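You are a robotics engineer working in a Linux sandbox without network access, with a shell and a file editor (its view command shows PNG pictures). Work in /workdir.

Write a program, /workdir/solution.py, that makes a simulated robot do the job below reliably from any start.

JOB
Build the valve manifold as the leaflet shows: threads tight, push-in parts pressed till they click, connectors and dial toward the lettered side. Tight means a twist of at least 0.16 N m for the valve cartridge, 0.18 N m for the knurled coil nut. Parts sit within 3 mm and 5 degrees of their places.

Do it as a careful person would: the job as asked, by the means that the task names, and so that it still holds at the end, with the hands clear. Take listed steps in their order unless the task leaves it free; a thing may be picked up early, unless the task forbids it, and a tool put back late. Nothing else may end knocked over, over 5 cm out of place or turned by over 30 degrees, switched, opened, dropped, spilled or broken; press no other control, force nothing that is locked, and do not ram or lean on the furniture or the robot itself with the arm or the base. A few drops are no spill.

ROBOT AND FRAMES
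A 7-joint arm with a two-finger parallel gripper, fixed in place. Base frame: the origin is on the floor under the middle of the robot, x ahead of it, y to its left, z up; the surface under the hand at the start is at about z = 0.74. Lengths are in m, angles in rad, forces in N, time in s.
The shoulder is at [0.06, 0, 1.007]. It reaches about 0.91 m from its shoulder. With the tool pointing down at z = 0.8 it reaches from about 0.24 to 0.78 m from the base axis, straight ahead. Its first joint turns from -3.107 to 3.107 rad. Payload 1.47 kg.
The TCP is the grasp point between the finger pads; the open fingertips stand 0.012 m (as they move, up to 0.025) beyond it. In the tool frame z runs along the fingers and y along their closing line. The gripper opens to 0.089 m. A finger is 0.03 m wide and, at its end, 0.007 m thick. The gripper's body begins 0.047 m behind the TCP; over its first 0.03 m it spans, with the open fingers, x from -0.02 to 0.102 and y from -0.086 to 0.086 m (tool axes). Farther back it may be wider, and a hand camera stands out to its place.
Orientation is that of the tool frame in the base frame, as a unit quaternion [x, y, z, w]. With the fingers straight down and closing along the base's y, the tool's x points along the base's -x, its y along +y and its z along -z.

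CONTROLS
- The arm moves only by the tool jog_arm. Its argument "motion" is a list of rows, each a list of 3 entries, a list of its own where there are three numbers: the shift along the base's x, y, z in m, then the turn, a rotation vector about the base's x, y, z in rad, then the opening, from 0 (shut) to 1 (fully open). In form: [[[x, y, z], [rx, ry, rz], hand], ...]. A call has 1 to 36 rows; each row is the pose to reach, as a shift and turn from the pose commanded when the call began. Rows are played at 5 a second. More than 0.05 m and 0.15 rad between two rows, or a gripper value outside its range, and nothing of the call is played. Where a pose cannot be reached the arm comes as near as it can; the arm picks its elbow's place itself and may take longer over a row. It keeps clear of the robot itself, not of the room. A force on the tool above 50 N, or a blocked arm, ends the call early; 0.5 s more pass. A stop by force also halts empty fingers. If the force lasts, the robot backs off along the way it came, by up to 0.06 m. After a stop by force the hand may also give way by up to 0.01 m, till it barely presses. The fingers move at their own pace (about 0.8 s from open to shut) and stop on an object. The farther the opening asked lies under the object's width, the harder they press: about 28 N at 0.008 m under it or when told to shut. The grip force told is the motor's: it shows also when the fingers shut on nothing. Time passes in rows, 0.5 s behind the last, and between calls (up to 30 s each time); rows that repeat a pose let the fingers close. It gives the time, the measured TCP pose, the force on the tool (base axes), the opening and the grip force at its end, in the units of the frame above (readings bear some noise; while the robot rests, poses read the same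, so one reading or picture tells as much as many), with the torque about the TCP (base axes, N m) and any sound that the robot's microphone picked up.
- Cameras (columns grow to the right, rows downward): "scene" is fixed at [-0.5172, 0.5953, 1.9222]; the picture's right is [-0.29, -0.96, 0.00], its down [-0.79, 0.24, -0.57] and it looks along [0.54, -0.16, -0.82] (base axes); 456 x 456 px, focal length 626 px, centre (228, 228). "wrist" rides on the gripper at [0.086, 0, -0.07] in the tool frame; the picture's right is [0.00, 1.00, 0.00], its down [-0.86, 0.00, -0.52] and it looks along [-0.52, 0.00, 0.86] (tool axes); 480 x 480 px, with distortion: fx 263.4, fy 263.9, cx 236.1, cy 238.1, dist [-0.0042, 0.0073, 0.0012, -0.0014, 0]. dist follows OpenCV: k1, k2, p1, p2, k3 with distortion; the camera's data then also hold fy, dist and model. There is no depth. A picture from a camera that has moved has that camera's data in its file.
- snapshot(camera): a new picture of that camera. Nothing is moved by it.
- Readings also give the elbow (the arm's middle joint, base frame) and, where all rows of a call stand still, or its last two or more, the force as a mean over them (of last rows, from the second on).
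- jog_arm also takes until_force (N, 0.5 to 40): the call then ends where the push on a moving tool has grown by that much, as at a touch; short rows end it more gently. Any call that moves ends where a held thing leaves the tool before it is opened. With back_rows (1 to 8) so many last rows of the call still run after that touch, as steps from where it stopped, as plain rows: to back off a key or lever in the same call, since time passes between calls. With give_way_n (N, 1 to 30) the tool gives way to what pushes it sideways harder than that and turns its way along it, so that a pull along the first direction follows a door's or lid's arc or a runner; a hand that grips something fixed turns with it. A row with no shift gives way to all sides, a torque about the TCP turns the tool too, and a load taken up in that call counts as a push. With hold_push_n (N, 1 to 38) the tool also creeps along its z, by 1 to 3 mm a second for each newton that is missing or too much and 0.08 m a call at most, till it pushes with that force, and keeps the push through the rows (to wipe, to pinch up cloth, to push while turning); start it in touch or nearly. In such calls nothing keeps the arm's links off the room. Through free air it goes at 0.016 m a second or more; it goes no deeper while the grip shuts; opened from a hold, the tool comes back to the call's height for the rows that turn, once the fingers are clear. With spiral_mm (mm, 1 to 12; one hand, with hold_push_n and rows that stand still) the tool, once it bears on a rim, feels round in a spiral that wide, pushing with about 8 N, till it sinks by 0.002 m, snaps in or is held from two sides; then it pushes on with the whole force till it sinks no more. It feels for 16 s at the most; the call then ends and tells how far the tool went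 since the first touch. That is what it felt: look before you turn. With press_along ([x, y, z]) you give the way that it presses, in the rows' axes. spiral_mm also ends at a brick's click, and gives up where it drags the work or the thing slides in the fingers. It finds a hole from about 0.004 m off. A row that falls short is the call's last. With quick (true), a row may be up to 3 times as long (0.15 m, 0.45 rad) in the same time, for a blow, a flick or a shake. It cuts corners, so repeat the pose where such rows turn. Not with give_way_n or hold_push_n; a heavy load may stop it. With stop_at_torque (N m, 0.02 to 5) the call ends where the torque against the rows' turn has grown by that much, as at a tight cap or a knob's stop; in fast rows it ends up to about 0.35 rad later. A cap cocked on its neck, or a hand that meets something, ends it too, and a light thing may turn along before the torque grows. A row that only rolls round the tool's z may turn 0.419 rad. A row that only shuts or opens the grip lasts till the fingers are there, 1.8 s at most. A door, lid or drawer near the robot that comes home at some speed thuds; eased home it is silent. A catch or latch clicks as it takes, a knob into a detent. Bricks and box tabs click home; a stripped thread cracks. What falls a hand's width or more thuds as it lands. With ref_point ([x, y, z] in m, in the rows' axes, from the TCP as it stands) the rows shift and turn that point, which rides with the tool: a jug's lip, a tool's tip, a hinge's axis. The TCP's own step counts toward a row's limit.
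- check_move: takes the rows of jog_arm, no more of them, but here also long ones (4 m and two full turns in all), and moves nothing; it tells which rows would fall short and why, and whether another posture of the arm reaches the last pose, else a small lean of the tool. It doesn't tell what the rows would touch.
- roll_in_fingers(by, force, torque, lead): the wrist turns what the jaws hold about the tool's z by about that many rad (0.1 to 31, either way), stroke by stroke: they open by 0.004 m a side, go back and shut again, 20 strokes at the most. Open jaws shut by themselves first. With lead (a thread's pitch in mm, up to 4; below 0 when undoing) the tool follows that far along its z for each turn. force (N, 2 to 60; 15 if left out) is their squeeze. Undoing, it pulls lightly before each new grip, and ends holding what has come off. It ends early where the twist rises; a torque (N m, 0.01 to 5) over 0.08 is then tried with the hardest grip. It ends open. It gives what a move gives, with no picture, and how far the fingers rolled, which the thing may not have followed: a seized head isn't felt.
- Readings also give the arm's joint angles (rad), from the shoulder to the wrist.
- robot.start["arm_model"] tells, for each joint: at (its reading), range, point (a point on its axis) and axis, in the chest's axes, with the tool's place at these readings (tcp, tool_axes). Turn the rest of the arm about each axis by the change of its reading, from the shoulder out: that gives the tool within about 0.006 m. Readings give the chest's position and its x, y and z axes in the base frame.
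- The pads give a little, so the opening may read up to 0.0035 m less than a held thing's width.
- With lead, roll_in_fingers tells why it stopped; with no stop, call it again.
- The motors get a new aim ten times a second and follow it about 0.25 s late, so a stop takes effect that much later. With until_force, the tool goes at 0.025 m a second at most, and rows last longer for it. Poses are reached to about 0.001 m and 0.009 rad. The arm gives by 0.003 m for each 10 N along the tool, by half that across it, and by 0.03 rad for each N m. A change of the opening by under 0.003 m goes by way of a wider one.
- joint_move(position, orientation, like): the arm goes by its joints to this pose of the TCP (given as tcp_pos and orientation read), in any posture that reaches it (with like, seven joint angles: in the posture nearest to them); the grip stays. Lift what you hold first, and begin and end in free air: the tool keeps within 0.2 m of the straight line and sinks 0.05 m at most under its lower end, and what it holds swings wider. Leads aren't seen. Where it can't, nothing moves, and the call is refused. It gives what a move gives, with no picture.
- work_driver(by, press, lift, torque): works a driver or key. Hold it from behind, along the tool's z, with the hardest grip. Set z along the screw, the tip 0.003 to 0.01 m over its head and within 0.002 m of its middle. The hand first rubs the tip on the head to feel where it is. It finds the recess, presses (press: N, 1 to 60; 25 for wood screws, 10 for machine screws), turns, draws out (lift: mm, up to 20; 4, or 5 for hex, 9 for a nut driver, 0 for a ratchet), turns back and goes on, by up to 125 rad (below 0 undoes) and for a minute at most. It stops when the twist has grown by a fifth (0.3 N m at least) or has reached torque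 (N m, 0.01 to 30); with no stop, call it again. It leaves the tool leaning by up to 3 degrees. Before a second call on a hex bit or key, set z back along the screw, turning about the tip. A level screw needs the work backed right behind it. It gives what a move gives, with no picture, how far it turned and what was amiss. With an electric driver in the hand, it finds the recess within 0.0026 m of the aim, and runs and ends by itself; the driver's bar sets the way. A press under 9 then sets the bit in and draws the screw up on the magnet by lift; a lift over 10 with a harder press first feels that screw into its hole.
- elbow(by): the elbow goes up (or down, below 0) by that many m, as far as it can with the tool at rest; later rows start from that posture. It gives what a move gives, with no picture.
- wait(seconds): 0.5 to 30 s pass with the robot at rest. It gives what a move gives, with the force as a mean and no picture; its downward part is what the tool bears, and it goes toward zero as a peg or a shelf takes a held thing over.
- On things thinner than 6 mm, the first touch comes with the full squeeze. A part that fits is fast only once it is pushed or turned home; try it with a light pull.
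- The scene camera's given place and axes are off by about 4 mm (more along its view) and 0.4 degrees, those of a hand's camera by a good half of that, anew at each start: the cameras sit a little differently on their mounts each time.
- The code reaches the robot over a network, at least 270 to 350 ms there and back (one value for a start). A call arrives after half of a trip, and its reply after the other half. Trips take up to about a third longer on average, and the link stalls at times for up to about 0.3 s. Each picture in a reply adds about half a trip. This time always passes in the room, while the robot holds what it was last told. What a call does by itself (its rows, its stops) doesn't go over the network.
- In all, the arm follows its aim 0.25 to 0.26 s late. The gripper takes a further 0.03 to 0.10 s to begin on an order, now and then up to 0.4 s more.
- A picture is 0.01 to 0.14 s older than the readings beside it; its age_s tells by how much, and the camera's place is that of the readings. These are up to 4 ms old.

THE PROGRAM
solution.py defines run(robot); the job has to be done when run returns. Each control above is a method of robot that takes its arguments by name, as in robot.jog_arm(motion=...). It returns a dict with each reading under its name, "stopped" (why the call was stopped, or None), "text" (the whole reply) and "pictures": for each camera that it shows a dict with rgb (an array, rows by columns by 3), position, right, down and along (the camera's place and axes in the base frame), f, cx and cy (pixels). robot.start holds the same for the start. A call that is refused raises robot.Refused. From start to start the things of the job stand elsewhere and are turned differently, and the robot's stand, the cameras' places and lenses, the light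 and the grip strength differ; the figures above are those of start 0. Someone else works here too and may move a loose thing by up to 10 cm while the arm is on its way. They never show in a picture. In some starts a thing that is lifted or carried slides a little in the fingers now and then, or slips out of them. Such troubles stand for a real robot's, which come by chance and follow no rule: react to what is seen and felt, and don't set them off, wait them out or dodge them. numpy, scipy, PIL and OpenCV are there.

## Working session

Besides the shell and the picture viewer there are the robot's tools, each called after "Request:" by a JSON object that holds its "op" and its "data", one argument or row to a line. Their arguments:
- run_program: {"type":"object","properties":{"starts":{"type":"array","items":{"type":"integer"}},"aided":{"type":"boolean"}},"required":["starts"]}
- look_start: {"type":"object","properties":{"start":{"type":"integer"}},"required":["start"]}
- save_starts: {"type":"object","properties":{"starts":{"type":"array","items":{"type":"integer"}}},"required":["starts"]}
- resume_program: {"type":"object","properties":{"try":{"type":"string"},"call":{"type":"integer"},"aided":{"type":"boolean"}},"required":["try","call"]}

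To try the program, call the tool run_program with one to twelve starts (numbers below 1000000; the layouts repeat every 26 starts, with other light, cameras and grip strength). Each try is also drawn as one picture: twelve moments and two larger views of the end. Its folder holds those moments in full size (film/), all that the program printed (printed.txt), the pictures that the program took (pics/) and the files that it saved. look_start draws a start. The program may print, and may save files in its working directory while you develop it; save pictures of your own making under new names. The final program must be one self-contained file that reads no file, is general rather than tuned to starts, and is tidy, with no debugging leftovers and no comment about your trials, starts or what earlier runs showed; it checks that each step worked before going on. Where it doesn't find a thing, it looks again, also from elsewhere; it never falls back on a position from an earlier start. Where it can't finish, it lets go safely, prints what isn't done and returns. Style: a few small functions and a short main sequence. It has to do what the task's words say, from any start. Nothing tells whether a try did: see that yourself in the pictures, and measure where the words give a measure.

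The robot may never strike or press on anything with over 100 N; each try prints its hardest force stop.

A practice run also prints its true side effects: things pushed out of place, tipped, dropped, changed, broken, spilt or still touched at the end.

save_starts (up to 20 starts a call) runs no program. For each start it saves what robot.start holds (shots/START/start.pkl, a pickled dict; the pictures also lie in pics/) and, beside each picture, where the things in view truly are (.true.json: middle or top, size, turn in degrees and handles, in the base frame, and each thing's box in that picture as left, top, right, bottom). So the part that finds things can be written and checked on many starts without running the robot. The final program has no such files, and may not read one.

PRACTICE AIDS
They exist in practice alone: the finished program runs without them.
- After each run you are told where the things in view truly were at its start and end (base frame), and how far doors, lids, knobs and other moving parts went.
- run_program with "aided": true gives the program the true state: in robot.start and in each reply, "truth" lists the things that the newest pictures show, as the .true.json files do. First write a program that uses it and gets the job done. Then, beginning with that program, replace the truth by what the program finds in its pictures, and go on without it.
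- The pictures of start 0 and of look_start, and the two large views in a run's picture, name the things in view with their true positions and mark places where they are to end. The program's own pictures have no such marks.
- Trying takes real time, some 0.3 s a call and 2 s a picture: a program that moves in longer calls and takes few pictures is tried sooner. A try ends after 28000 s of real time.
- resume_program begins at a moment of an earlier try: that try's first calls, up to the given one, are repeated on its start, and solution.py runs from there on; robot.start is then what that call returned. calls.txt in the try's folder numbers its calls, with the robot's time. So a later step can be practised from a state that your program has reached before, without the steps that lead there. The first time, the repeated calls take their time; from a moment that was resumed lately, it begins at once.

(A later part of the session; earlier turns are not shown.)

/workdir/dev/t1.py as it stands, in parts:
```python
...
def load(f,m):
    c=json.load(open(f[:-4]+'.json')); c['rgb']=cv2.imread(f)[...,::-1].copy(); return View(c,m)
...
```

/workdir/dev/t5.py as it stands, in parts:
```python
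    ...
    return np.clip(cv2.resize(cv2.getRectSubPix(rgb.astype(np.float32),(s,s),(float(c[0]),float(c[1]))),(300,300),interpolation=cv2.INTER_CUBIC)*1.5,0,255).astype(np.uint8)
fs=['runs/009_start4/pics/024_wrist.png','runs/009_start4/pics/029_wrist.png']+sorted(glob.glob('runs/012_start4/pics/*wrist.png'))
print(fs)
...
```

```bash
cd /workdir; cat dev/a_head.py dev/a_i_shapes.py dev/b_arm.py
```

```text
"""Builds the valve manifold.

The hand camera surveys the bench, and things are found by matching coloured solid models to its pictures.
Each part is looked at again from close by, stood up if it lies, and fitted by touch: dropped in, pressed till it
clicks or screwed tight. After a slip or a miss the bench is looked over and the step is tried again.
"""
import itertools
import re
from collections import namedtuple

import cv2
import numpy as np
from scipy.optimize import least_squares
from scipy.spatial import ConvexHull, cKDTree
from scipy.spatial.transform import Rotation

UP = np.array([0.0, 0.0, 1.0])
BENCH = 0.74                    # height of the bench
DECK = BENCH + 0.042            # height of the block's top
SHOULDER = np.array([0.06, 0.0, 1.007])
FULL_OPEN = 0.0887
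HIGH = 0.93                     # height of the TCP on its way from place to place

# The block's bores as x, y, radius. Its x runs along the lettered side, its y away from it.
BORES = np.array([[-92, 0, 6.5], [-46, 0, 6.5], [0, 0, 6.5], [46, 0, 8], [92, 0, 8],
                  [-78, 62, 9.8], [-2, 62, 9.8], [78, 62, 6]]) / 1000


class Trouble(Exception):
    """A step did not work out, and can be tried again."""


class DeadEnd(Exception):
    """A step did not work out, and trying again would not help."""


# ---------------------------------------------------------------- geometry

def spin(vector):
    return cv2.Rodrigues(np.asarray(vector, float))[0]


def rotvec(matrix):
    return Rotation.from_matrix(matrix).as_rotvec()


def pose(position=(0, 0, 0), rotation=np.eye(3)):
    matrix = np.eye(4)
    matrix[:3, :3], matrix[:3, 3] = rotation, position
    return matrix


def flat_pose(x, y, z, yaw):
    return pose((x, y, z), spin(UP * yaw))


def moved(frame, shift):
    return pose(shift) @ frame


def apply(frame, points):
    return np.asarray(points) @ frame[:3, :3].T + frame[:3, 3]


def distance(a, b):
    return np.linalg.norm(np.subtract(a, b), axis=-1)


def tool_pose(reply):
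    return pose(reply["tcp_pos"], Rotation.from_quat(reply["orientation"]).as_matrix())


def wrap(angle):
    return (angle + np.pi) % (2 * np.pi) - np.pi


def heading(angle):
    return np.array([np.cos(angle), np.sin(angle), 0.0])


def yaw_of(frame):
    return np.arctan2(-frame[0, 1], frame[1, 1])


def bearing(point):
    return np.arctan2(point[1] - SHOULDER[1], point[0] - SHOULDER[0])


def reach_of(point):
    return distance(point[:2], SHOULDER[:2])


def around_robot(reach, turn, height):
    return SHOULDER * [1, 1, 0] + reach * heading(turn) + UP * height


def hand_axes(yaw, lean=0.0):
    """Fingers down with the camera toward yaw; a positive lean raises the camera's side."""
    return spin(UP * yaw) @ spin([0, -lean, 0]) @ np.diag([1.0, -1.0, -1.0])


# ---------------------------------------------------------------- shapes

BLUE, RED, GREEN, BRASS, GAUZE, BLACK, GREY, STEEL, CREAM, BAND, ORANGE = range(11)    # BLUE is the bench's


def rod(radius, low, high, sides=16):
    """Corners of a rod along z, from measures in mm."""
    turns = np.arange(sides) * 2 * np.pi / sides
    return np.array([[radius * np.cos(t), radius * np.sin(t), z] for z in {low, high} for t in turns]) / 1000


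def box(xs, ys, zs):
    """Points on the edges of a box, from its limits in mm."""
    lines = [np.linspace(a, b, 2 + int(abs(b - a) // 40)) for a, b in (xs, ys, zs)]
    return np.array([p for p in itertools.product(*lines)
                     if sum(v in (line[0], line[-1]) for v, line in zip(p, lines)) >= 2]) / 1000


def dial(radius, back, front):
    """A round of the gauge's case, whose dial looks along x."""
    return rod(radius, back, front, 24)[:, [2, 0, 1]] + [0, 0, 0.044]


def skin(corners, gap=0.003):
    """Points all over the outside of a convex solid."""
    points = []
    for a, b, c in corners[ConvexHull(corners).simplices]:
        count = int(max(np.linalg.norm(b - a), np.linalg.norm(c - a), np.linalg.norm(c - b)) / gap) + 2
        i, j = np.triu_indices(count)
        points.append(a + np.outer(i, b - a) / (count - 1) + np.outer(count - 1 - j, c - a) / (count - 1))
    points = np.vstack(points)
    return points[np.unique(np.round(points / gap * 1.3), axis=0, return_index=True)[1]]


class Shape:
    """Convex solids as (colour, corners, marks...); a mark is a flat patch (colour, corners) on its solid.

    The origin is at the middle of the foot. The rests are the ways in which the thing can lie,
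    as (tilt, turn about its own axis) in degrees.
    """

    def __init__(self, *solids, rests=((0, 0),), gap=0.003):
        self.solids = solids
        self.corners = np.vstack([solid[1] for solid in solids])
        self.middles = np.array([solid[1].mean(0) for solid in solids])
        self.middle = (self.corners.min(0) + self.corners.max(0)) / 2
        self.radius = np.linalg.norm(self.corners - self.middle, axis=1).max()
        self.skin = np.vstack([skin(solid[1], gap) for solid in solids])
        self.rests = [spin([0, np.radians(tilt), 0]) @ spin(UP * np.radians(turn)) for tilt, turn in rests]


ENDS_ALIKE, ANY_WAY = ((0, 0), (90, 0)), ((0, 0), (90, 0), (180, 0))
SHAPES = {
    "block": Shape((STEEL, box((-114, 114), (-20, 88), (-42, 0)),
                    *[(BLACK, rod(1000 * r, 0, 0) + [x, y, 0]) for x, y, r in BORES]), gap=0.004),
    "rack": Shape((GREY, box((-134, 134), (-60, 60), (0, 24)), (CREAM, box((-134, 134), (-60, 60), (24, 24)))),
                  gap=0.004),
    "leaflet": Shape((CREAM, np.vstack([box((-212, 212), (-2, 2), (0, 302)) @ spin([0.47, 0, 0]),
                                        box((-212, 212), (0, 180), (0, 1))])), gap=0.008),
    "strainer": Shape((GAUZE, rod(8, 0, 16)), (BRASS, rod(8.2, 16, 18), (GAUZE, rod(5.5, 18, 18))), rests=ENDS_ALIKE),
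    "poppet": Shape((STEEL, rod(5.8, 0, 3)), (BLACK, rod(6.5, 3, 5.5)), (STEEL, rod(6.8, 5.5, 22)), rests=ANY_WAY),
    "cartridge": Shape((STEEL, rod(8.5, 0, 3.5)), (BLACK, rod(9, 3.5, 6)), (STEEL, rod(9, 6, 17)),
                       (BRASS, rod(15, 17, 29, 6)), (STEEL, rod(7, 29, 67)), (STEEL, rod(4, 67, 76)),
                       rests=((0, 0), (99, 90))),
    "bung": Shape((BRASS, rod(7, 0, 3)), (BLACK, rod(7.5, 3, 5.5)), (BRASS, rod(7.3, 5.5, 10)),
                  (BRASS, rod(10.4, 10, 24)), rests=ANY_WAY),
    "stopper": Shape((RED, rod(5.7, 0, 9)), (RED, rod(9.4, 9, 23)), rests=ANY_WAY),
    "coil": Shape((BLACK, rod(19, 0, 19, 24)), (BAND, rod(19, 19, 32, 24)), (BLACK, rod(18.7, 32, 40, 24)),
                  (BLACK, box((13, 48), (-14, 14), (0, 16))), (STEEL, box((30, 39), (-6.5, 6.5), (16, 26))),
                  rests=((0, 0), (180, 0), (151, 0), (90, 80), (90, -80))),
    "nut": Shape((GREEN, rod(14, 0, 15, 20), (BLACK, rod(4.5, 15, 15)), (BLACK, rod(4.5, 0, 0))),
                 rests=ENDS_ALIKE),
    "connector": Shape((GREY, box((-13, 13), (-13, 13), (0, 26)),
                        *[(ORANGE, box((x, x), (-11, 11), (16, 20))) for x in (-13, 13)]),
                       (BLACK, rod(7.3, 26, 35)), rests=((0, 0), (90, 0), (90, 90), (180, 0))),
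    "gauge": Shape((BRASS, rod(5, 0, 12)), (BRASS, rod(8, 12, 23, 6)),
                   (BLACK, dial(22, -10.5, 10.5), (CREAM, dial(19.5, 10.5, 10.5))),
                   rests=((0, 0), (90, 180), (90, 0), (67, 90), (67, -90))),
}


class Thing:
    def __init__(self, kind, frame):
        self.kind, self.shape, self.frame = kind, SHAPES[kind], frame
        self.middle = apply(frame, self.shape.middle)
        self.upright = frame[2, 2] > 0.98

    def skin(self):
        return apply(self.frame, self.shape.skin)

    def nudged(self, shift, turn=0.0):
        """The thing shifted, and turned about the upright through its middle."""
        rotation = spin(UP * turn)
        return Thing(self.kind, pose(self.middle + shift - rotation @ self.middle, rotation) @ self.frame)

    def turned_over(self):
        return Thing(self.kind, self.frame @ pose(self.shape.middle * [0, 0, 2], spin([np.pi, 0, 0])))

    def hides(self, point, eye):
        skin = self.skin()
        nearest = skin[np.linalg.norm(skin - point, axis=1).argmin()]
        return self.kind == "leaflet" or (nearest - point) @ (eye - nearest) > 0


def resting(kind, rest, x, y, yaw, level=BENCH):
    """The thing lying in this way on a surface, with its middle over x, y."""
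    shape, rotation = SHAPES[kind], spin(UP * yaw) @ rest
    middle = rotation @ shape.middle
    return Thing(kind, pose((x - middle[0], y - middle[1], level - (shape.corners @ rotation[2]).min()), rotation))


def tip_reach(width):
    """How far the fingertips stand beyond the TCP at this opening."""
    return np.sqrt(0.055 ** 2 - (width / 2 - 0.009) ** 2) - 0.030


def hand_boxes(width, play=0.0):
    """Fingers, links, body, camera and wrist as boxes (low, high) in the tool frame; the fingers may open by play."""
    inner, outer, tip = width / 2, width / 2 + play, tip_reach(width)
    finger = np.array([[(-0.015, inner, -0.047), (0.015, outer + 0.008, tip)],
                       [(-0.015, inner, -0.047), (0.015, outer + 0.016, tip - 0.005)],
                       [(-0.019, inner, -0.047), (0.019, outer + 0.036, tip - 0.043)]])
    other = finger.copy()
    other[..., 1] = -finger[:, ::-1, 1]
    side = max(0.054, outer + 0.042)
    return np.vstack([finger, other, [[(-0.020, -side, -0.100), (0.030, side, -0.047)],
                                      [(-0.042, -0.054, -0.160), (0.042, 0.054, -0.077)],
                                      [(0.000, -0.030, -0.160), (0.104, 0.030, -0.044)],
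                                      [(-0.060, -0.060, -0.310), (0.060, 0.060, -0.160)]]])


def box_corners(boxes):
    return np.array([list(itertools.product(*np.transpose(limits))) for limits in boxes])


# ---------------------------------------------------------------- arm

class Arm:
    """Moves the tool by absolute poses and keeps the latest readings."""

    def __init__(self, robot):
        self.robot, self.model = robot, robot.start["arm_model"]
        self.chest = np.array(robot.start["chest position"])
        self.reply, self.aim = robot.start, tool_pose(robot.start)
        self.width = FULL_OPEN      # the opening asked for
        self.load = 0.0             # the width of what is held
        self.clicked = False

    @property
    def tool(self):
        return tool_pose(self.reply)

    def chain(self, angles):
        """The tool's pose and the joints' points and axes at these joint angles."""
        frame, points, axes = pose(self.chest), [], []
        for point, axis, turn in zip(self.model["point"], self.model["axis"], angles - self.model["at"]):
            points.append(apply(frame, point))
            axes.append(frame[:3, :3] @ axis)
            rotation = spin(np.multiply(axis, turn))
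            frame = frame @ pose(point - rotation @ point, rotation)
        tool = frame @ pose(self.model["tcp"], np.transpose(self.model["tool_axes"]))
        return tool, np.array(points), np.array(axes)

    def posture(self, goal):
        """Joint angles for this pose with the elbow up, or None if it is not in easy reach."""
        wrist = apply(goal, (0, 0, -0.247))
        if not 0.17 < reach_of(wrist) < 0.78:
            return None
        toward = bearing(wrist)
        angles = np.array([toward, 0.4, 0, 1.8, 0, 0.9, wrap(toward - yaw_of(goal) + np.pi)])
        free = [0, 1, 3, 4, 5, 6]
        for _ in range(25):
            tool, points, axes = self.chain(angles)
            error = np.r_[goal[:3, 3] - tool[:3, 3], cv2.Rodrigues(goal[:3, :3] @ tool[:3, :3].T)[0].ravel()]
            if np.abs(error).max() < 1e-3:
                angles[6] = wrap(angles[6])
                low, high = np.transpose(self.model["range"])
                easy = np.all((angles > low + 0.15) & (angles < high - 0.15)) and 0.42 < angles[3] < 2.9
                return angles if easy and abs(angles[5]) > 0.2 else None
            jacobian = np.vstack([np.cross(axes, tool[:3, 3] - points).T, axes.T])[:, free]
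            step = np.linalg.solve(jacobian.T @ jacobian + 1e-4 * np.eye(6), jacobian.T @ error)
            angles[free] += step * min(1, 0.4 / np.abs(step).max())
        return None

    def note(self, reply, goal=None):
        """Takes in a move's reply; the goal is given where the move was to end there."""
        short = reply["stopped"] or any("out of reach" in key for key in reply)
        self.reply = reply
        self.aim = self.tool if short or goal is None else goal
        self.clicked |= "snap" in str(reply.get("heard"))
        if self.load and (reply["opening"] < self.load - 0.004 or "left" in (reply["stopped"] or "")):
            self.load = 0.0
            width = self.note(self.robot.wait(seconds=1.5))["opening"]
            self.load = width if width > 0.005 else 0.0
            raise Trouble("the part slipped in the fingers")
        return reply

    def jog(self, goal, step=0.04, rest=0, **feel):
        """Goes straight to the goal in rows of this step, then rests for some rows."""
        shift, turn = goal[:3, 3] - self.aim[:3, 3], rotvec(goal[:3, :3] @ self.aim[:3, :3].T)
        count = int(np.clip(np.ceil(max(np.linalg.norm(shift) / step, np.linalg.norm(turn) / 0.13)), 1, 36 - rest))
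        shares = np.minimum(np.arange(1, count + rest + 1) / count, 1)
        rows = [[(shift * s).tolist(), (turn * s).tolist(), self.width / FULL_OPEN] for s in shares]
        return self.note(self.robot.jog_arm(motion=rows, **feel), None if "hold_push_n" in feel else goal)

    def bend(self, goal, angles):
        """Goes to the goal by the joints, in a posture like these angles; goes straight if that is refused."""
        position, orientation = goal[:3, 3].tolist(), Rotation.from_matrix(goal[:3, :3]).as_quat().tolist()
        try:
            return self.note(self.robot.joint_move(position=position, orientation=orientation,
                                                   like=angles.tolist()), goal)
        except self.robot.Refused:
            return self.jog(goal)

    def go(self, goal, move=jog, **how):
        """Goes through free air to the goal, and checks that it got there."""
        if "left" in (move(self, goal, **how)["stopped"] or ""):       # this tells of a part lost before
            move(self, goal, **how)
        if self.reply["stopped"] or distance(self.tool[:3, 3], goal[:3, 3]) > 0.012:
            raise Trouble("a move fell short")

    def grip(self, width):
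        self.width, self.load = min(width, FULL_OPEN), 0.0
        return self.jog(self.aim)["opening"]

    def rise(self, by):
        """Goes up out of a touch, which may have left the tool a little beside its aim."""
        self.go(moved(self.aim, UP * by), step=0.02, rest=1)
        self.aim = pose(self.tool[:3, 3], self.aim[:3, :3])

    def above(self, goal):
        return self.tool[2, 3] - goal[2, 3]

    def feel_to(self, goal, force=5.0, step=0.005):
        """Goes to the goal or till it touches; tells how far above the goal it ended."""
        self.jog(goal, step, until_force=force)
        return self.above(goal)

    def push(self, force):
        """Pushes along the fingers with this force and eases off again; gives way sideways so as to cock nothing."""
        for push in (force, 1):
            self.jog(self.aim, rest=7, hold_push_n=push, give_way_n=1.5)

    def roll(self, by, torque):
        """Screws what is between the fingers on, and ends open; tells why it stopped, if it did."""
        self.load = 0.0
        reply = self.note(self.robot.roll_in_fingers(by=by, lead=np.sign(by) * 1.5, torque=torque))
        self.width = reply["opening"]
        return reply["stopped"] or ""

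    def picture(self, camera="wrist"):
        return self.robot.snapshot(camera=camera)["pictures"][camera]

    def swing(self, goal):
        """Goes to a high goal by the joints, which also brings the elbow back up; a long way is taken in stages."""
        start, end = np.array(self.reply["joint angles"]), self.posture(goal)
        if end is None:
            raise Trouble("a place is out of reach")
        count = int(np.abs((end - start)[[0, 4, 5]] / (0.9, 0.7, 0.7)).max()) + 1
        for angles in np.linspace(start, end, count + 1)[1:]:
            self.go(goal if np.allclose(angles, end) else lifted(self.chain(angles)[0]), Arm.bend, angles=angles)

    def travel(self, goal):
        """Goes up, in toward the robot, round, out and down to the goal; a goal close by is reached more directly."""
        def through(*stages):
            for stage in stages:
                if np.abs(stage - self.aim).max() > 0.004 and (stage is goal or np.abs(stage - goal).max() > 0.004):
                    self.go(stage, rest=int(stage is goal))

        turn = np.linalg.norm(rotvec(goal[:3, :3] @ self.aim[:3, :3].T))
        if distance(goal[:2, 3], self.aim[:2, 3]) > 0.12 or turn > 0.3:
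            through(lifted(self.aim), drawn_in(self.aim))
            self.swing(drawn_in(goal))
        through(lifted(self.aim), lifted(goal), goal)


def lifted(tool):
    """The pose raised to where the hand and its load pass over everything on the bench."""
    return moved(tool, UP * max(0.0, HIGH + 0.04 * np.hypot(*tool[:2, 2]) - tool[2, 3]))


def drawn_in(tool):
    """The lifted pose, drawn in so far that the hand passes in front of the leaflet."""
    return moved(lifted(tool), -heading(bearing(tool[:3, 3])) * max(0.0, reach_of(tool[:3, 3]) - 0.6))
```

```bash
cd /workdir; cat dev/f_plan.py; cat dev/calls.py dev/rec.py dev/log.py
```

```text
# ---------------------------------------------------------------- planning grasps

TURNS = np.arange(24) * np.pi / 12
ROUND = np.array([heading(turn) for turn in TURNS])
ALONG_X, ALONG_Y, ALONG_Z = ROUND[::12], ROUND[6::12], np.array([UP, -UP])

# Where a part can be held: the two ends of the line that the pads meet, the width (all in mm) and the
# directions in which the fingers can close. A part is fitted by its first grip.
GRIPS = {
    "strainer": [((0, 0, 4), (0, 0, 18), 16.4, ROUND), ((0, 0, 0), (0, 0, 9), 16.4, ROUND)],
    "poppet": [((0, 0, 7), (0, 0, 22), 13.6, ROUND), ((0, 0, 0), (0, 0, 10), 13.6, ROUND)],
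    "cartridge": [((0, 0, 31), (0, 0, 58), 14, ROUND), ((0, 0, 17), (0, 0, 29), 30, ROUND),
                  ((-3, 0, 0), (3, 0, 76), 76, ALONG_Z), ((0, 0, 2), (0, 0, 16), 18, ROUND)],
    "bung": [((0, 0, 10), (0, 0, 24), 20.8, ROUND), ((0, 0, 0), (0, 0, 9), 15.5, ROUND)],
    "stopper": [((0, 0, 9), (0, 0, 23), 18.8, ROUND), ((0, 0, 0), (0, 0, 9), 12.5, ROUND)],
    "coil": [((0, 0, 18), (0, 0, 40), 38, ROUND), ((0, -10, 0), (0, 10, 40), 40, ALONG_Z)],
    "nut": [((0, 0, 1), (0, 0, 15), 28, ROUND), ((0, 0, 0), (0, 0, 14), 28, ROUND)],
    "connector": [((0, 0, 6), (0, 0, 26), 26, ALONG_Y), ((0, 0, 6), (0, 0, 26), 26, ALONG_X),
                  ((0, 0, 6), (0, 0, 26), 36, ROUND)],
    "gauge": [((-10, 0, 44), (10, 0, 44), 42, ALONG_Y), ((0, 0, 34), (0, 0, 58), 21, ALONG_X),
              ((-4, 0, 0), (4, 0, 66), 66, ALONG_Z)],
}
LEANS = (0, 0.2, -0.2, 0.4, -0.44, -0.52, -0.6, 0.6, 0.8, 0.97, 1.05, 1.13)
SAFE_INLAND = 0.17              # what falls so far from the bench's edge stays on the bench
ON_HEAD, ON_SIDE = spin([0, np.pi, 0]), [spin([0, np.pi / 2, 0]) @ spin(UP * turn) for turn in TURNS[6:19]]

Plan = namedtuple("Plan", "thing grasp width opening goal")


def grasps(thing, side, step=None):
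    """Ways to hold the thing, or for a step those by which it can be fitted; the camera is best toward this side.

    Each is a tool pose at the middle of the grip, the grip's width, the shifts from that pose at which the
    pads have enough of the thing, and the cost of each shift.
    """
    for rank, (start, end, width, closings) in enumerate(GRIPS[thing.kind][:1 if step else None]):
        line, width = apply(thing.frame, np.linspace(start, end, 15) / 1000), width / 1000
        middle = line.mean(0)
        if step:
            offsets = [0] if step.torque else np.arange(-9, 10, 3), [(start[2] + end[2]) / 2 - 1000 * step.tips]
        else:
            offsets = np.arange(-9, 10, 3), np.arange(-3, 20, 1.5)
        across, depth = np.reshape(np.meshgrid(*offsets), (2, -1)) / 1000
        shifts = np.c_[across, 0 * depth, depth - tip_reach(width)]
        for closing in closings @ thing.frame[:3, :3].T:
            yaw = np.arctan2(closing[0], -closing[1])
            for lean in LEANS[:1 if step else None] if abs(closing[2]) < 0.17 else ():
                axes = hand_axes(yaw, lean)
                x, _, z = ((line - middle) @ axes).T[..., None]
                holds = (np.clip((depth - z) / 0.005, 0, 1) * (np.abs(across - x) < 0.014)).mean(0)
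                costs = rank + abs(lean) + 0.1 * abs(wrap(yaw - side)) + 60 * np.abs(across) + 10 * depth - 3 * holds
                yield pose(middle, axes), width, shifts[holds > 0.3], costs[holds > 0.3]


def clear(points, tool, boxes, shifts=np.zeros((1, 3)), margin=0.0):
    """For each shift of the tool along its own axes, whether its boxes are clear of the bench and the points."""
    lowest = (box_corners(boxes) @ tool[2, :3]).min() + tool[2, 3]
    free = lowest + shifts @ tool[2, :3] > BENCH + 0.0015
    local = (points - tool[:3, 3]) @ tool[:3, :3]
    local = local[np.abs(local[:, 1]) < boxes[:, 1, 1].max()]
    for low, high in boxes + [[-margin, 0, 0], [margin, 0, 0]]:
        if free.any():
            near = local[((local > low + shifts.min(0)) & (local < high + shifts.max(0))).all(1), None] - shifts[free]
            free[free] = ~((near > low) & (near < high)).all(2).any(0)
    return free


def inland(outline, points):
    """How far the points lie inside the bench's edge, up to a safe way."""
    edges = ConvexHull(outline[:, :2]).equations
    return np.minimum(-(points[..., :2] @ edges[:, :2].T + edges[:, 2]).max(-1), SAFE_INLAND)


class Planner:
    """Finds poses in which the hand is in reach and clear of the bench and of these things."""

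    def __init__(self, arm, things, bias):
        self.arm, self.bias, self.reached = arm, bias, {}
        self.tree = cKDTree(np.vstack([thing.skin() for thing in things]))

    def around(self, tool):
        """The points of the things that the hand may meet at about this pose."""
        lists = self.tree.query_ball_point(apply(tool, [(0, 0, -0.03), (0, 0, -0.21)]), 0.16)
        return self.tree.data[lists[0] + lists[1]]

    def wrist_clear(self, angles):
        """The wrist's middle joint stands out from the hand, and hangs low where the hand leans."""
        joint = self.arm.chain(angles)[1][5]
        return joint[2] > BENCH + 0.07 and self.tree.query(joint)[0] > 0.085

    def in_reach(self, tool):
        """Whether the arm can travel to this pose."""
        key = tuple(np.round(tool[:3] / (0.05, 0.05, 0.05, 0.01)).ravel())
        if key not in self.reached:
            stages = [tool, lifted(tool), drawn_in(tool)]
            postures = list(itertools.takewhile(lambda angles: angles is not None, map(self.arm.posture, stages)))
            boxes = hand_boxes(0.04) + [[-0.01], [0.01]]
            self.reached[key] = (len(postures) == 3 and np.abs(np.diff(postures, axis=0)[:, 4::2]).max() < 0.7
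                                 and reach_of(apply(stages[2], (0, 0, -0.25))) < 0.66 and self.wrist_clear(postures[0])
                                 and all(clear(self.around(at), at, boxes) for at in np.linspace(*stages[1:], 4)))
        return self.reached[key]

    def move(self, thing, goals, step=None, plays=(0.006, 0.003)):
        """A plan to bring the thing to one of these poses, with as much play round the fingers as can be had."""
        carries, own = np.reshape(goals, (-1, 4, 4)) @ np.linalg.inv(thing.frame), thing.skin()
        for play in plays:
            options = []
            for grasp, width, shifts, costs in grasps(thing, bearing(thing.middle) + self.bias, step):
                tools, boxes = carries @ grasp, hand_boxes(width + 0.003, play)
                fair = np.flatnonzero((np.abs(tools[:, 2, 1]) < 0.05) & (tools[:, 2, 2] < -0.4))
                if not len(fair) or not len(shifts):
                    continue
                if (free := clear(np.vstack([own, self.around(grasp)]), grasp, boxes, shifts, 0.6 * play)).any():
                    fair = sorted(fair, key=lambda i: -tools[i, :3, 0] @ heading(bearing(tools[i, :3, 3])))
                    options.append((costs[free], shifts[free], grasp, width, boxes, fair))
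            for costs, shifts, grasp, width, boxes, fair in sorted(options, key=lambda option: option[0].min()):
                for index in fair if self.in_reach(grasp @ pose(shifts[costs.argmin()])) else ():
                    tool = carries[index] @ grasp
                    if not clear(own[:0], tool, boxes, shifts).any():
                        break
                    free = clear(self.around(tool), tool, boxes, shifts, 0.6 * play)
                    shift = pose(shifts[np.where(free, costs, np.inf).argmin()])
                    if free.any() and self.in_reach(tool @ shift) and self.in_reach(grasp @ shift):
                        return Plan(thing, grasp @ shift, width, width + 0.003 + 2 * play, goals[index])
        return None

    def free_spots(self, outline, near, radius):
        """Roomy places well inside the bench and in easy reach, the best first."""
        span = np.arange(-0.6, 0.6, 0.02)
        spots = grid(pose(SHOULDER * [1, 1, 0]), span, span).reshape(-1, 3)[:, :2]
        spots = spots[(inland(outline, spots) > 0.07) & (np.abs(distance(spots, SHOULDER[:2]) - 0.47) < 0.13)]
        room = cKDTree(self.tree.data[:, :2]).query(spots)[0] - radius
        merit = np.minimum(room, 0.08) + 0.3 * inland(outline, spots) - 0.05 * distance(spots, near[:2])
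        chosen = []
        for index in np.argsort(-merit):
            if room[index] > 0.02 and all(distance(spots[index], spot) > 0.07 for spot in chosen):
                chosen.append(spots[index])
        return chosen[:8]

    def rearrange(self, thing, outline):
        """A plan to stand the thing up at a free spot, or else to put it down so that this comes nearer."""
        def poses(rests, spots, level=BENCH):
            yaws = TURNS[4:21:2] if thing.upright else TURNS[::2]     # what stands ends with its front not outward
            return [resting(kind, rest, *spot, bearing(spot) + yaw, level).frame
                    for spot in spots for rest in rests for yaw in yaws]

        def turn_up(part, spots, **how):
            return self.move(part, poses(ON_SIDE if on_head else [np.eye(3)], spots, low), **how)

        kind, on_head = thing.kind, thing.frame[2, 2] < -0.8
        spots = self.free_spots(outline, thing.middle, thing.shape.radius)
        # Slanted fingers cannot take the smallest parts quite down to the bench.
        low = BENCH + 0.0025 * (kind in ("strainer", "poppet") and not thing.upright)
        plan = turn_up(thing, spots)
        for spot in () if plan or thing.upright else spots:
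            beds = poses([ON_HEAD if on_head else thing.frame[:3, :3]], [spot])
            if plan := self.move(thing, [bed for bed in beds if turn_up(Thing(kind, bed), [spot], plays=[0.009])]):
                break
        return plan

    def way_inland(self, plan, tool, outline):
        """Poses that take a part just lifted away from the bench's edge, passing clear over all on the way."""
        load = apply(np.linalg.inv(plan.grasp), plan.thing.skin())
        boxes = np.vstack([hand_boxes(plan.width), [(load.min(0), load.max(0))]]) + [[-0.012], [0.012]]
        shifts = ROUND * min(SAFE_INLAND - inland(outline, tool[:3, 3]), 0.13)
        gains = inland(outline, tool[:3, 3] + shifts) - inland(outline, tool[:3, 3])
        for rise, index in itertools.product((0.01, 0.03, 0.05, 0.07), np.argsort(-gains)[:5]):
            way = np.linspace(moved(tool, UP * rise), moved(tool, UP * rise + shifts[index]), 6)
            if gains[index] > 0.015 and all(clear(self.around(at), at, boxes) and self.in_reach(at) for at in way):
                return way[0], way[-1]
        return ()

    def drag(self, thing):
        """Two poses of the shut fingers: their lowest edge on the thing's top, and drawn on toward more room."""
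        def room(way):
            gaps = [self.tree.query(skin + way * length)[0].min() for length in (0.005, 0.01, 0.02, 0.04)]
            return np.minimum(gaps, 0.03).sum() - 0.3 * abs(reach_of(top + way * 0.04) - 0.5)

        skin = thing.skin()
        top = skin[skin[:, 2] > skin[:, 2].max() - 0.001].mean(0)
        shift = 0.04 * max(ROUND, key=room)
        for lean, turn in itertools.product(LEANS, TURNS):
            axes, edge = hand_axes(bearing(top) + turn, lean), (-0.013 * np.sign(lean), 0, tip_reach(0))
            tools = [pose(point - axes @ edge, axes) for point in (top, top + shift)]
            if all(clear(self.around(tool), tool, hand_boxes(0, 0.002)) and self.in_reach(tool) for tool in tools):
                return tools
        raise Trouble(f"the fingers cannot get at the {thing.kind}")

    def look_pose(self, point, side):
        """A pose from which the hand camera has a close view of the point from about this side."""
        outward, boxes = bearing(point), hand_boxes(FULL_OPEN) + [[-0.015], [0.015]]
        for turn, away, lean in itertools.product((0, 0.4, -0.4), (0.11, 0.15, 0.2), (0, 0.25, 0.5, 0.75, -0.25)):
            axes = spin(heading(outward - np.pi / 2) * lean) @ hand_axes(side + turn)
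            tool = pose(point - away * axes[:, 2], axes)
            if self.in_reach(tool) and clear(self.around(tool), tool, boxes):
                return tool
        return None

import sys,json,glob,os
run,lo,hi=sys.argv[1],int(sys.argv[2]),int(sys.argv[3])
L=[l.split() for l in open(f'runs/{run}/calls.txt') if l[0].isdigit()]
files=iter(sorted(glob.glob(f'runs/{run}/pics/*.png'),key=lambda f:int(os.path.basename(f).split('_')[0]))[2:])
s=''; prev=0
for l in L:
    t=float(l[1]); c={'jog_arm':'j','joint_move':'B','roll_in_fingers':'ROLL','wait':'W'}.get(l[3])
    if c is None:
        f=next(files); p=json.load(open(f[:-4]+'.json'))['position']; c='\n#%s pic %s (%.2f %.2f %.2f) '%(l[0],os.path.basename(f).split('_')[0],*p)
    else: c+=f'{t-prev:.0f} '
    if lo<=int(l[0])<=hi: s+=c
    prev=t
print(s)
exec(open('/workdir/dev/core.py').read()); exec(open('/workdir/dev/data.py').read())
import sys,types
def load(run):
    d=pickle.load(open(f'runs/{run}/rec.pkl','rb')); files=sorted(glob.glob(f'runs/{run}/pics/*.png'),key=lambda f:int(os.path.basename(f).split('_')[0]))[2:]
    for r,f in zip(d['rec'],files): r['file']=f
    return d
def pic(r): return dict(r['pic'],rgb=cv2.imread(r['file'])[...,::-1].copy())
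def sight(d,r,keep=True):
    s=Sight(pic(r),r['reply'],d['mount'])
    if keep: s.kept_to(d['outline'])
    return s


import pickle, time, sys, traceback
SKIP=('stopped','text','clock','tcp_pos','orientation','ft_force','torque','opening','gripper_force','joint angles','elbow','chest position','chest axes','pictures','truth',"joints allow a turn about the tool's z of")
LOGF=open('log.txt','w'); REC=[]; STATE={}
def L(*a): print(*a,file=LOGF,flush=True)
def callers(n=4,skip=2):
    f=sys._getframe(skip); names=[]
    while f and len(names)<n and f.f_code.co_name not in('run','<module>','persist'):
        if not f.f_code.co_name.startswith(('w_','<')): names.append(f.f_code.co_name)
        f=f.f_back
    return '<'.join(names)
def desc(t): return t and '%s(%.4f %.4f %.3f yaw %.0f tilt %.0f)'%(t.kind,*t.middle,np.degrees(yaw_of(t.frame)),np.degrees(np.arccos(np.clip(t.frame[2,2],-1,1))))
def wrapped(owner,name):
    def deco(w):
        old=owner[name] if isinstance(owner,dict) else getattr(owner,name)
        def w_new(*a,**k): return w(old,*a,**k)
        owner.__setitem__(name,w_new) if isinstance(owner,dict) else setattr(owner,name,w_new)
    return deco
G=globals()
@wrapped(Arm,'note')
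def w_note(old,arm,l,goal=None):
    STATE['n']=STATE.get('n',0)+1
    extra={k:v for k,v in l.items() if k not in SKIP and not k.startswith(('stopped in','stops so'))}
    t=tool_pose(l); g=t if goal is None else goal; e=t[:3,3]-g[:3,3]; r=rotvec(t[:3,:3]@g[:3,:3].T)
    L('  #%d %6.1f'%(STATE['n'],l['clock']),callers(),l['tcp_pos'],'e','%.1f %.1f %.1f'%tuple(e*1000),'r %.0f %.0f %.0f'%tuple(r*1000),'F',extra.pop('mean force',l['ft_force']),'T',l['torque'],'w',l['opening'],l['gripper_force'],(l['stopped'] or '').split('; the commanded')[0],extra or '')
    return old(arm,l,goal)
@wrapped(Arm,'picture')
def w_picture(old,arm,camera='wrist'):
    STATE['n']=STATE.get('n',0)+1
    r=arm.robot.snapshot(camera=camera); p=r['pictures'][camera]; c=STATE.get('cell')
    REC.append(dict(n=STATE['n'],who=callers(),camera=camera,pic={k:v for k,v in p.items() if k!='rgb'},reply={k:v for k,v in arm.reply.items() if k not in('pictures','truth')},truth=r.get('truth'),step=STATE.get('step'),hold=STATE.get('hold'),
        things=c and [(t.kind,t.frame) for t in c.things()]))
    STATE['truth']=r.get('truth'); L('  #%d picture'%STATE['n'],callers())
    return p
def versus(t):
    c=[u for u in STATE.get('truth') or [] if u['name'].endswith(t.kind)]
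    if not c: return ''
    u=min(c,key=lambda u:distance(u['centre'],t.middle))
    return 'true %s yaw %s tilt %s err %.1f %.1f'%(u['centre'],u['yaw'],u['tilt'],*(1000*(t.middle-u['centre'])[:2]))
@wrapped(Cell,'survey')
def w_survey(old,cell):
    STATE['cell']=cell; t=time.process_time(); old(cell)
    L('SURVEY cpu %.0f'%(time.process_time()-t),(cell.mount*1000).round(1),*map(desc,cell.furniture))
    for t in cell.loose: L('    ',desc(t),versus(t))
    have=sorted(t.kind for t in cell.loose); want=sorted(s.kind for s in STEPS for b in s.bores)
    if have!=want: print('survey differs',[k for k in set(have+want) if have.count(k)>want.count(k)],'lack',[k for k in set(have+want) if have.count(k)<want.count(k)])
@wrapped(Cell,'search')
def w_search(old,cell,*a):
    old(cell,*a); L('SEARCH',*map(desc,cell.loose))
@wrapped(Cell,'inspect')
def w_inspect(old,cell,thing):
    r=old(cell,thing); L('INSPECT',desc(thing),len(r),'->',*[desc(t)+' '+versus(t) for t in cell.loose if distance(t.middle,thing.middle)<.03]); return r
@wrapped(G,'calibrate')
def w_cal(old,*a):
    r=old(*a); L('CAL',r[0][:2,3],np.degrees(yaw_of(r[0])),r[2]); return r
@wrapped(G,'pick')
def w_pick(old,cell,plan,*a):
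    L('PICK',desc(plan.thing),'width',plan.width,'play %.3f'%((plan.opening-plan.width-.003)/2),'lean %.2f'%np.arcsin(plan.grasp[2,0]),'to',desc(Thing(plan.thing.kind,plan.goal)))
    STATE['hold']=None; old(cell,plan,*a); STATE['hold']=tool_for(cell,np.eye(4))
@wrapped(G,'put_down')
def w_put(old,cell,frame):
    print('put',cell.held.thing.kind,'%.0f>%.0f'%(cell.held.thing.frame[2,2],frame[2,2]),STATE['n'],end='; '); L('PUT',desc(Thing(cell.held.thing.kind,frame))); return old(cell,frame)
@wrapped(Cell,'follow_block')
def w_follow(old,cell):
    b=cell.block.frame; r=old(cell); rel=np.linalg.inv(b)@cell.block.frame
    L('BLOCK moved %.1f %.1f %.2f'%(*rel[:2,3]*1000,np.degrees(yaw_of(rel))),desc(cell.block),versus(cell.block)); return r
@wrapped(G,'feel_in')
def w_feel(old,arm,step,seat):
    arm.picture(); return old(arm,step,seat)
@wrapped(G,'drag')
def w_drag(old,cell,part):
    print('drag',desc(part),STATE['n']); L('DRAG',desc(part)); return old(cell,part)
@wrapped(G,'standing_proud')
def w_proud(old,*a,**k):
    r=old(*a,**k); L('PROUD %.1f'%(1000*r)); return r
@wrapped(G,'fit')
def w_fit(old,cell,step,bore):
    STATE['step']=(step.kind,bore); L('FIT',step.kind,bore); t=time.process_time()
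    try: old(cell,step,bore)
    except Exception as e:
        L('TROUBLE',e); print(step.kind,bore,'#',STATE['n'],end=' '); raise
    L('DONE',step.kind,bore,'cpu %.1f'%(time.process_time()-t))
@wrapped(G,'run')
def w_run(old,robot):
    try: old(robot)
    finally:
        c=STATE.get('cell')
        pickle.dump(dict(rec=REC,mount=c and c.mount,outline=c and c.outline,model=robot.start['arm_model']),open('rec.pkl','wb'))
        import resource; print('clock',c and c.arm.reply['clock'],'calls',STATE.get('n'),'MB',resource.getrusage(0).ru_maxrss//1000,'cpu %.0f'%time.process_time())
```

```bash
cd /workdir; cat runs/032_start251/printed.txt; python dev/calls.py 032_start251 560 720 | head -80; ls runs/032_start251/pics | grep png | tr '\n' ' ' | sed 's/_wrist.png//g'
```

```text
Trouble with the nut: the thread of the nut does not take.
Trouble with the nut: something is in the way of the fingers.
Trouble with the nut: no nut can be taken.
Trouble with the nut: the part slipped in the fingers.
The manifold is built.
j1 j2 B4 j1 
#564 pic 618 (0.49 0.08 0.93) j2 B3 j1 
#568 pic 622 (0.60 0.13 0.93) j2 j1 B2 j2 
#573 pic 627 (0.59 0.20 0.90) j4 j1 j2 j1 j1 j2 B2 
#581 pic 635 (0.46 0.43 1.00) j2 j1 j3 j2 j2 B2 j2 j3 j1 j2 j1 B2 B2 
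#595 pic 650 (-0.02 0.65 1.09) j2 
#597 pic 652 (0.08 0.64 1.09) B2 
#599 pic 654 (0.21 0.60 1.09) B2 
#601 pic 656 (0.32 0.48 1.09) B2 
#603 pic 658 (0.44 0.37 1.09) B2 
#605 pic 660 (0.56 0.25 1.09) B2 
#607 pic 662 (0.60 0.12 1.09) B10 
#609 pic 664 (0.45 0.43 1.00) j1 j2 j1 j3 j1 j1 j2 B3 j1 
#619 pic 674 (0.49 0.08 0.93) j1 B3 j1 
#623 pic 678 (0.60 0.14 0.93) j3 j1 B3 B3 j2 
#629 pic 685 (0.54 0.13 0.93) j4 j2 B3 B2 
#634 pic 690 (-0.01 0.66 1.09) j2 
#636 pic 692 (0.08 0.64 1.09) B1 
#638 pic 694 (0.21 0.60 1.09) B2 
#640 pic 696 (0.32 0.48 1.09) B2 
#642 pic 698 (0.44 0.36 1.09) B2 
#644 pic 700 (0.55 0.24 1.09) B2 
#646 pic 702 (0.59 0.11 1.09) B8 
#648 pic 704 (0.45 0.42 1.00) j2 j1 j1 j3 j1 j1 j2 B3 j2 
#658 pic 714 (0.52 0.08 0.93) j2 B3 j2 
#662 pic 718 (0.60 0.17 0.93) j7 j1 B4 j2 
#667 pic 724 (0.44 0.20 0.90) j4 j1 j2 j1 j2 j2 B4 j2 j4 j1 j2 j2 B3 j1 
#682 pic 739 (0.61 0.10 0.93) j1 B3 j1 
#686 pic 743 (0.66 0.21 0.93) j6 j1 B4 j2 
#691 pic 748 (0.50 0.22 0.90) j4 j1 j2 j2 B4 j2 j3 j1 j2 j1 B3 j1 
#704 pic 762 (0.61 0.10 0.93) j1 B3 j1 
#708 pic 766 (0.66 0.22 0.93) j6 j2 B4 j2 
#713 pic 771 (0.50 0.21 0.90) j3 j1 j2 j2 B4 j2 j4 
000_scene.png 000 001_scene.png 004 007 010 012 015 017 019 022 024 026 029 033 038 045 055 070 077 085 094 1009 1013 1018 1024 1044 1054 1058 1063 1072 1084 108 1094 1098 1103 1111 1125 1129 1134 113 1143 119 128 150 157 164 183 187 193 199 220 227 234 241 254 261 266 284 288 293 300 312 318 326 333 351 355 362 376 381 386 394 412 416 421 430 441 447 455 462 472 476 482 490 503 508 513 521 533 539 544 551 559 569 573 578 586 608 618 622 627 635 650 652 654 656 658 660 662 664 674 678 685 690 692 694 696 698 700 702 704 714 718 724 739 743 748 762 766 771 784 788 793 807 811 816 829 833 838 852 854 856 858 860 862 864 866 876 880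 885 899 903 908 921 925 930 944 948 953 966 970 975 984 986 989 991 993 995 997 999 
```

```bash
cd /workdir; cat > /tmp/v.py <<'E'
import cv2,numpy as np,sys
run=sys.argv[1]; ns=[int(a) for a in sys.argv[3:]]
ims=[]
for n in ns:
    im=cv2.imread(f'runs/{run}/pics/{n:03d}_wrist.png'); cv2.putText(im,str(n),(5,20),0,.7,(0,255,255),2); ims.append(im)
while len(ims)%4: ims.append(ims[0]*0)
cv2.imwrite(sys.argv[2],np.vstack([np.hstack(ims[i:i+4]) for i in range(0,len(ims),4)]))
E
python /tmp/v.py 032_start251 tmp/a.png 608 618 622 627 635 664 674 678 685 704 714 724; sed -n 560,600p runs/032_start251/calls.txt
```

```text
560 1223.2 s jog_arm
561 1224.8 s jog_arm
562 1228.3 s joint_move
563 1229.7 s jog_arm
564 1230.0 s snapshot
565 1231.5 s jog_arm
566 1234.3 s joint_move
567 1235.7 s jog_arm
568 1236.0 s snapshot
569 1237.5 s jog_arm
570 1238.8 s jog_arm
571 1240.8 s joint_move
572 1242.3 s jog_arm
573 1242.6 s snapshot
574 1246.2 s jog_arm
575 1247.6 s jog_arm
576 1249.2 s jog_arm
577 1250.3 s jog_arm
578 1251.6 s jog_arm
579 1253.2 s jog_arm
580 1255.5 s joint_move
581 1255.7 s snapshot
582 1257.9 s jog_arm
583 1259.3 s jog_arm
584 1262.4 s jog_arm
585 1264.2 s jog_arm
586 1266.2 s jog_arm
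587 1268.5 s joint_move
588 1270.8 s jog_arm
589 1274.2 s jog_arm
590 1275.4 s jog_arm
591 1277.2 s jog_arm
592 1278.6 s jog_arm
593 1280.5 s joint_move
594 1282.3 s joint_move
595 1282.6 s snapshot
596 1284.4 s jog_arm
597 1284.7 s snapshot
598 1286.3 s joint_move
599 1286.6 s snapshot
600 1288.9 s joint_move
```

View /workdir/tmp/a.png

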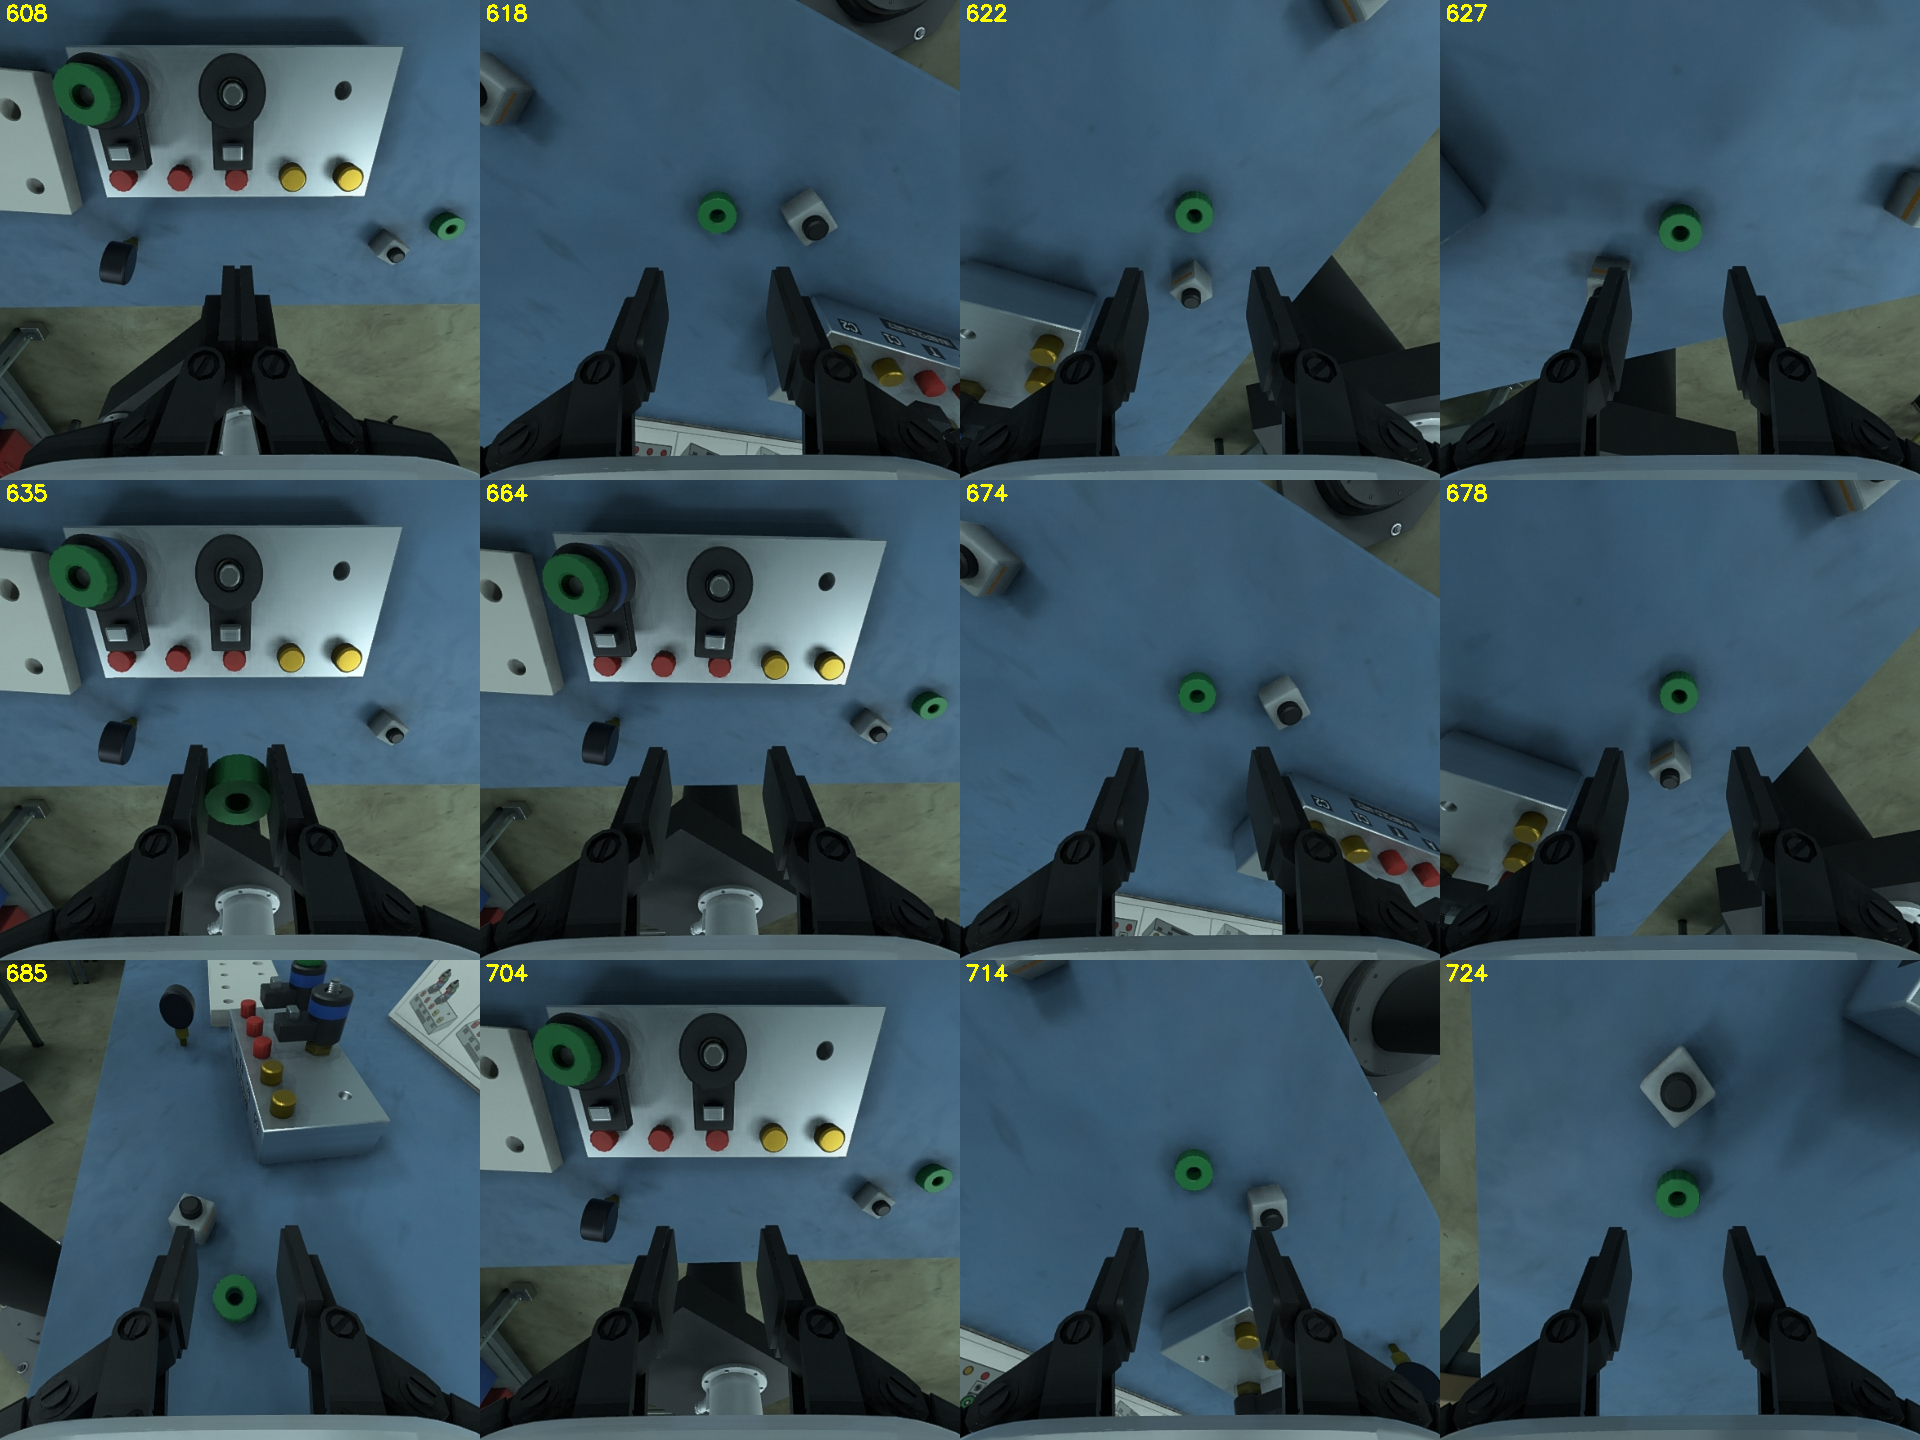

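```bash
cd /workdir; python /tmp/v.py 032_start251 tmp/a.png 739 748 762 771 784 793 807 816 829 838 876 885; ls runs/032_start251; ls shots | head -40; python - <<'E'
import json,glob
for s in (17,43,251):
    for f in glob.glob(f'/workdir/shots/{s}/pics/*scene*.true.json'):
        for t in json.load(open(f)) if isinstance(json.load(open(f)),list) else json.load(open(f))['things']:
            if 'nut' in t['name']: print(s,t)
E
```

```text
calls.txt
film
film.png
pics
printed.txt
solution.py
0
1
10
11
12
13
14
15
16
17
18
19
2
20
21
22
23
24
25
26
27
28
29
3
30
31
32
33
34
35
36
37
38
39
4
5
6
7
8
9
17 {'name': 'knurled coil nut', 'centre': [0.405, 0.149, 0.747], 'size': [0.028, 0.028, 0.015], 'yaw': -48.0, 'tilt': 0, 'foot_top_z': [0.74, 0.755], 'box': [178, 315, 194, 329]}
17 {'name': 'knurled coil nut', 'centre': [0.519, 0.163, 0.747], 'size': [0.028, 0.028, 0.015], 'yaw': -20.0, 'tilt': 0, 'foot_top_z': [0.74, 0.755], 'box': [239, 322, 255, 335]}
```

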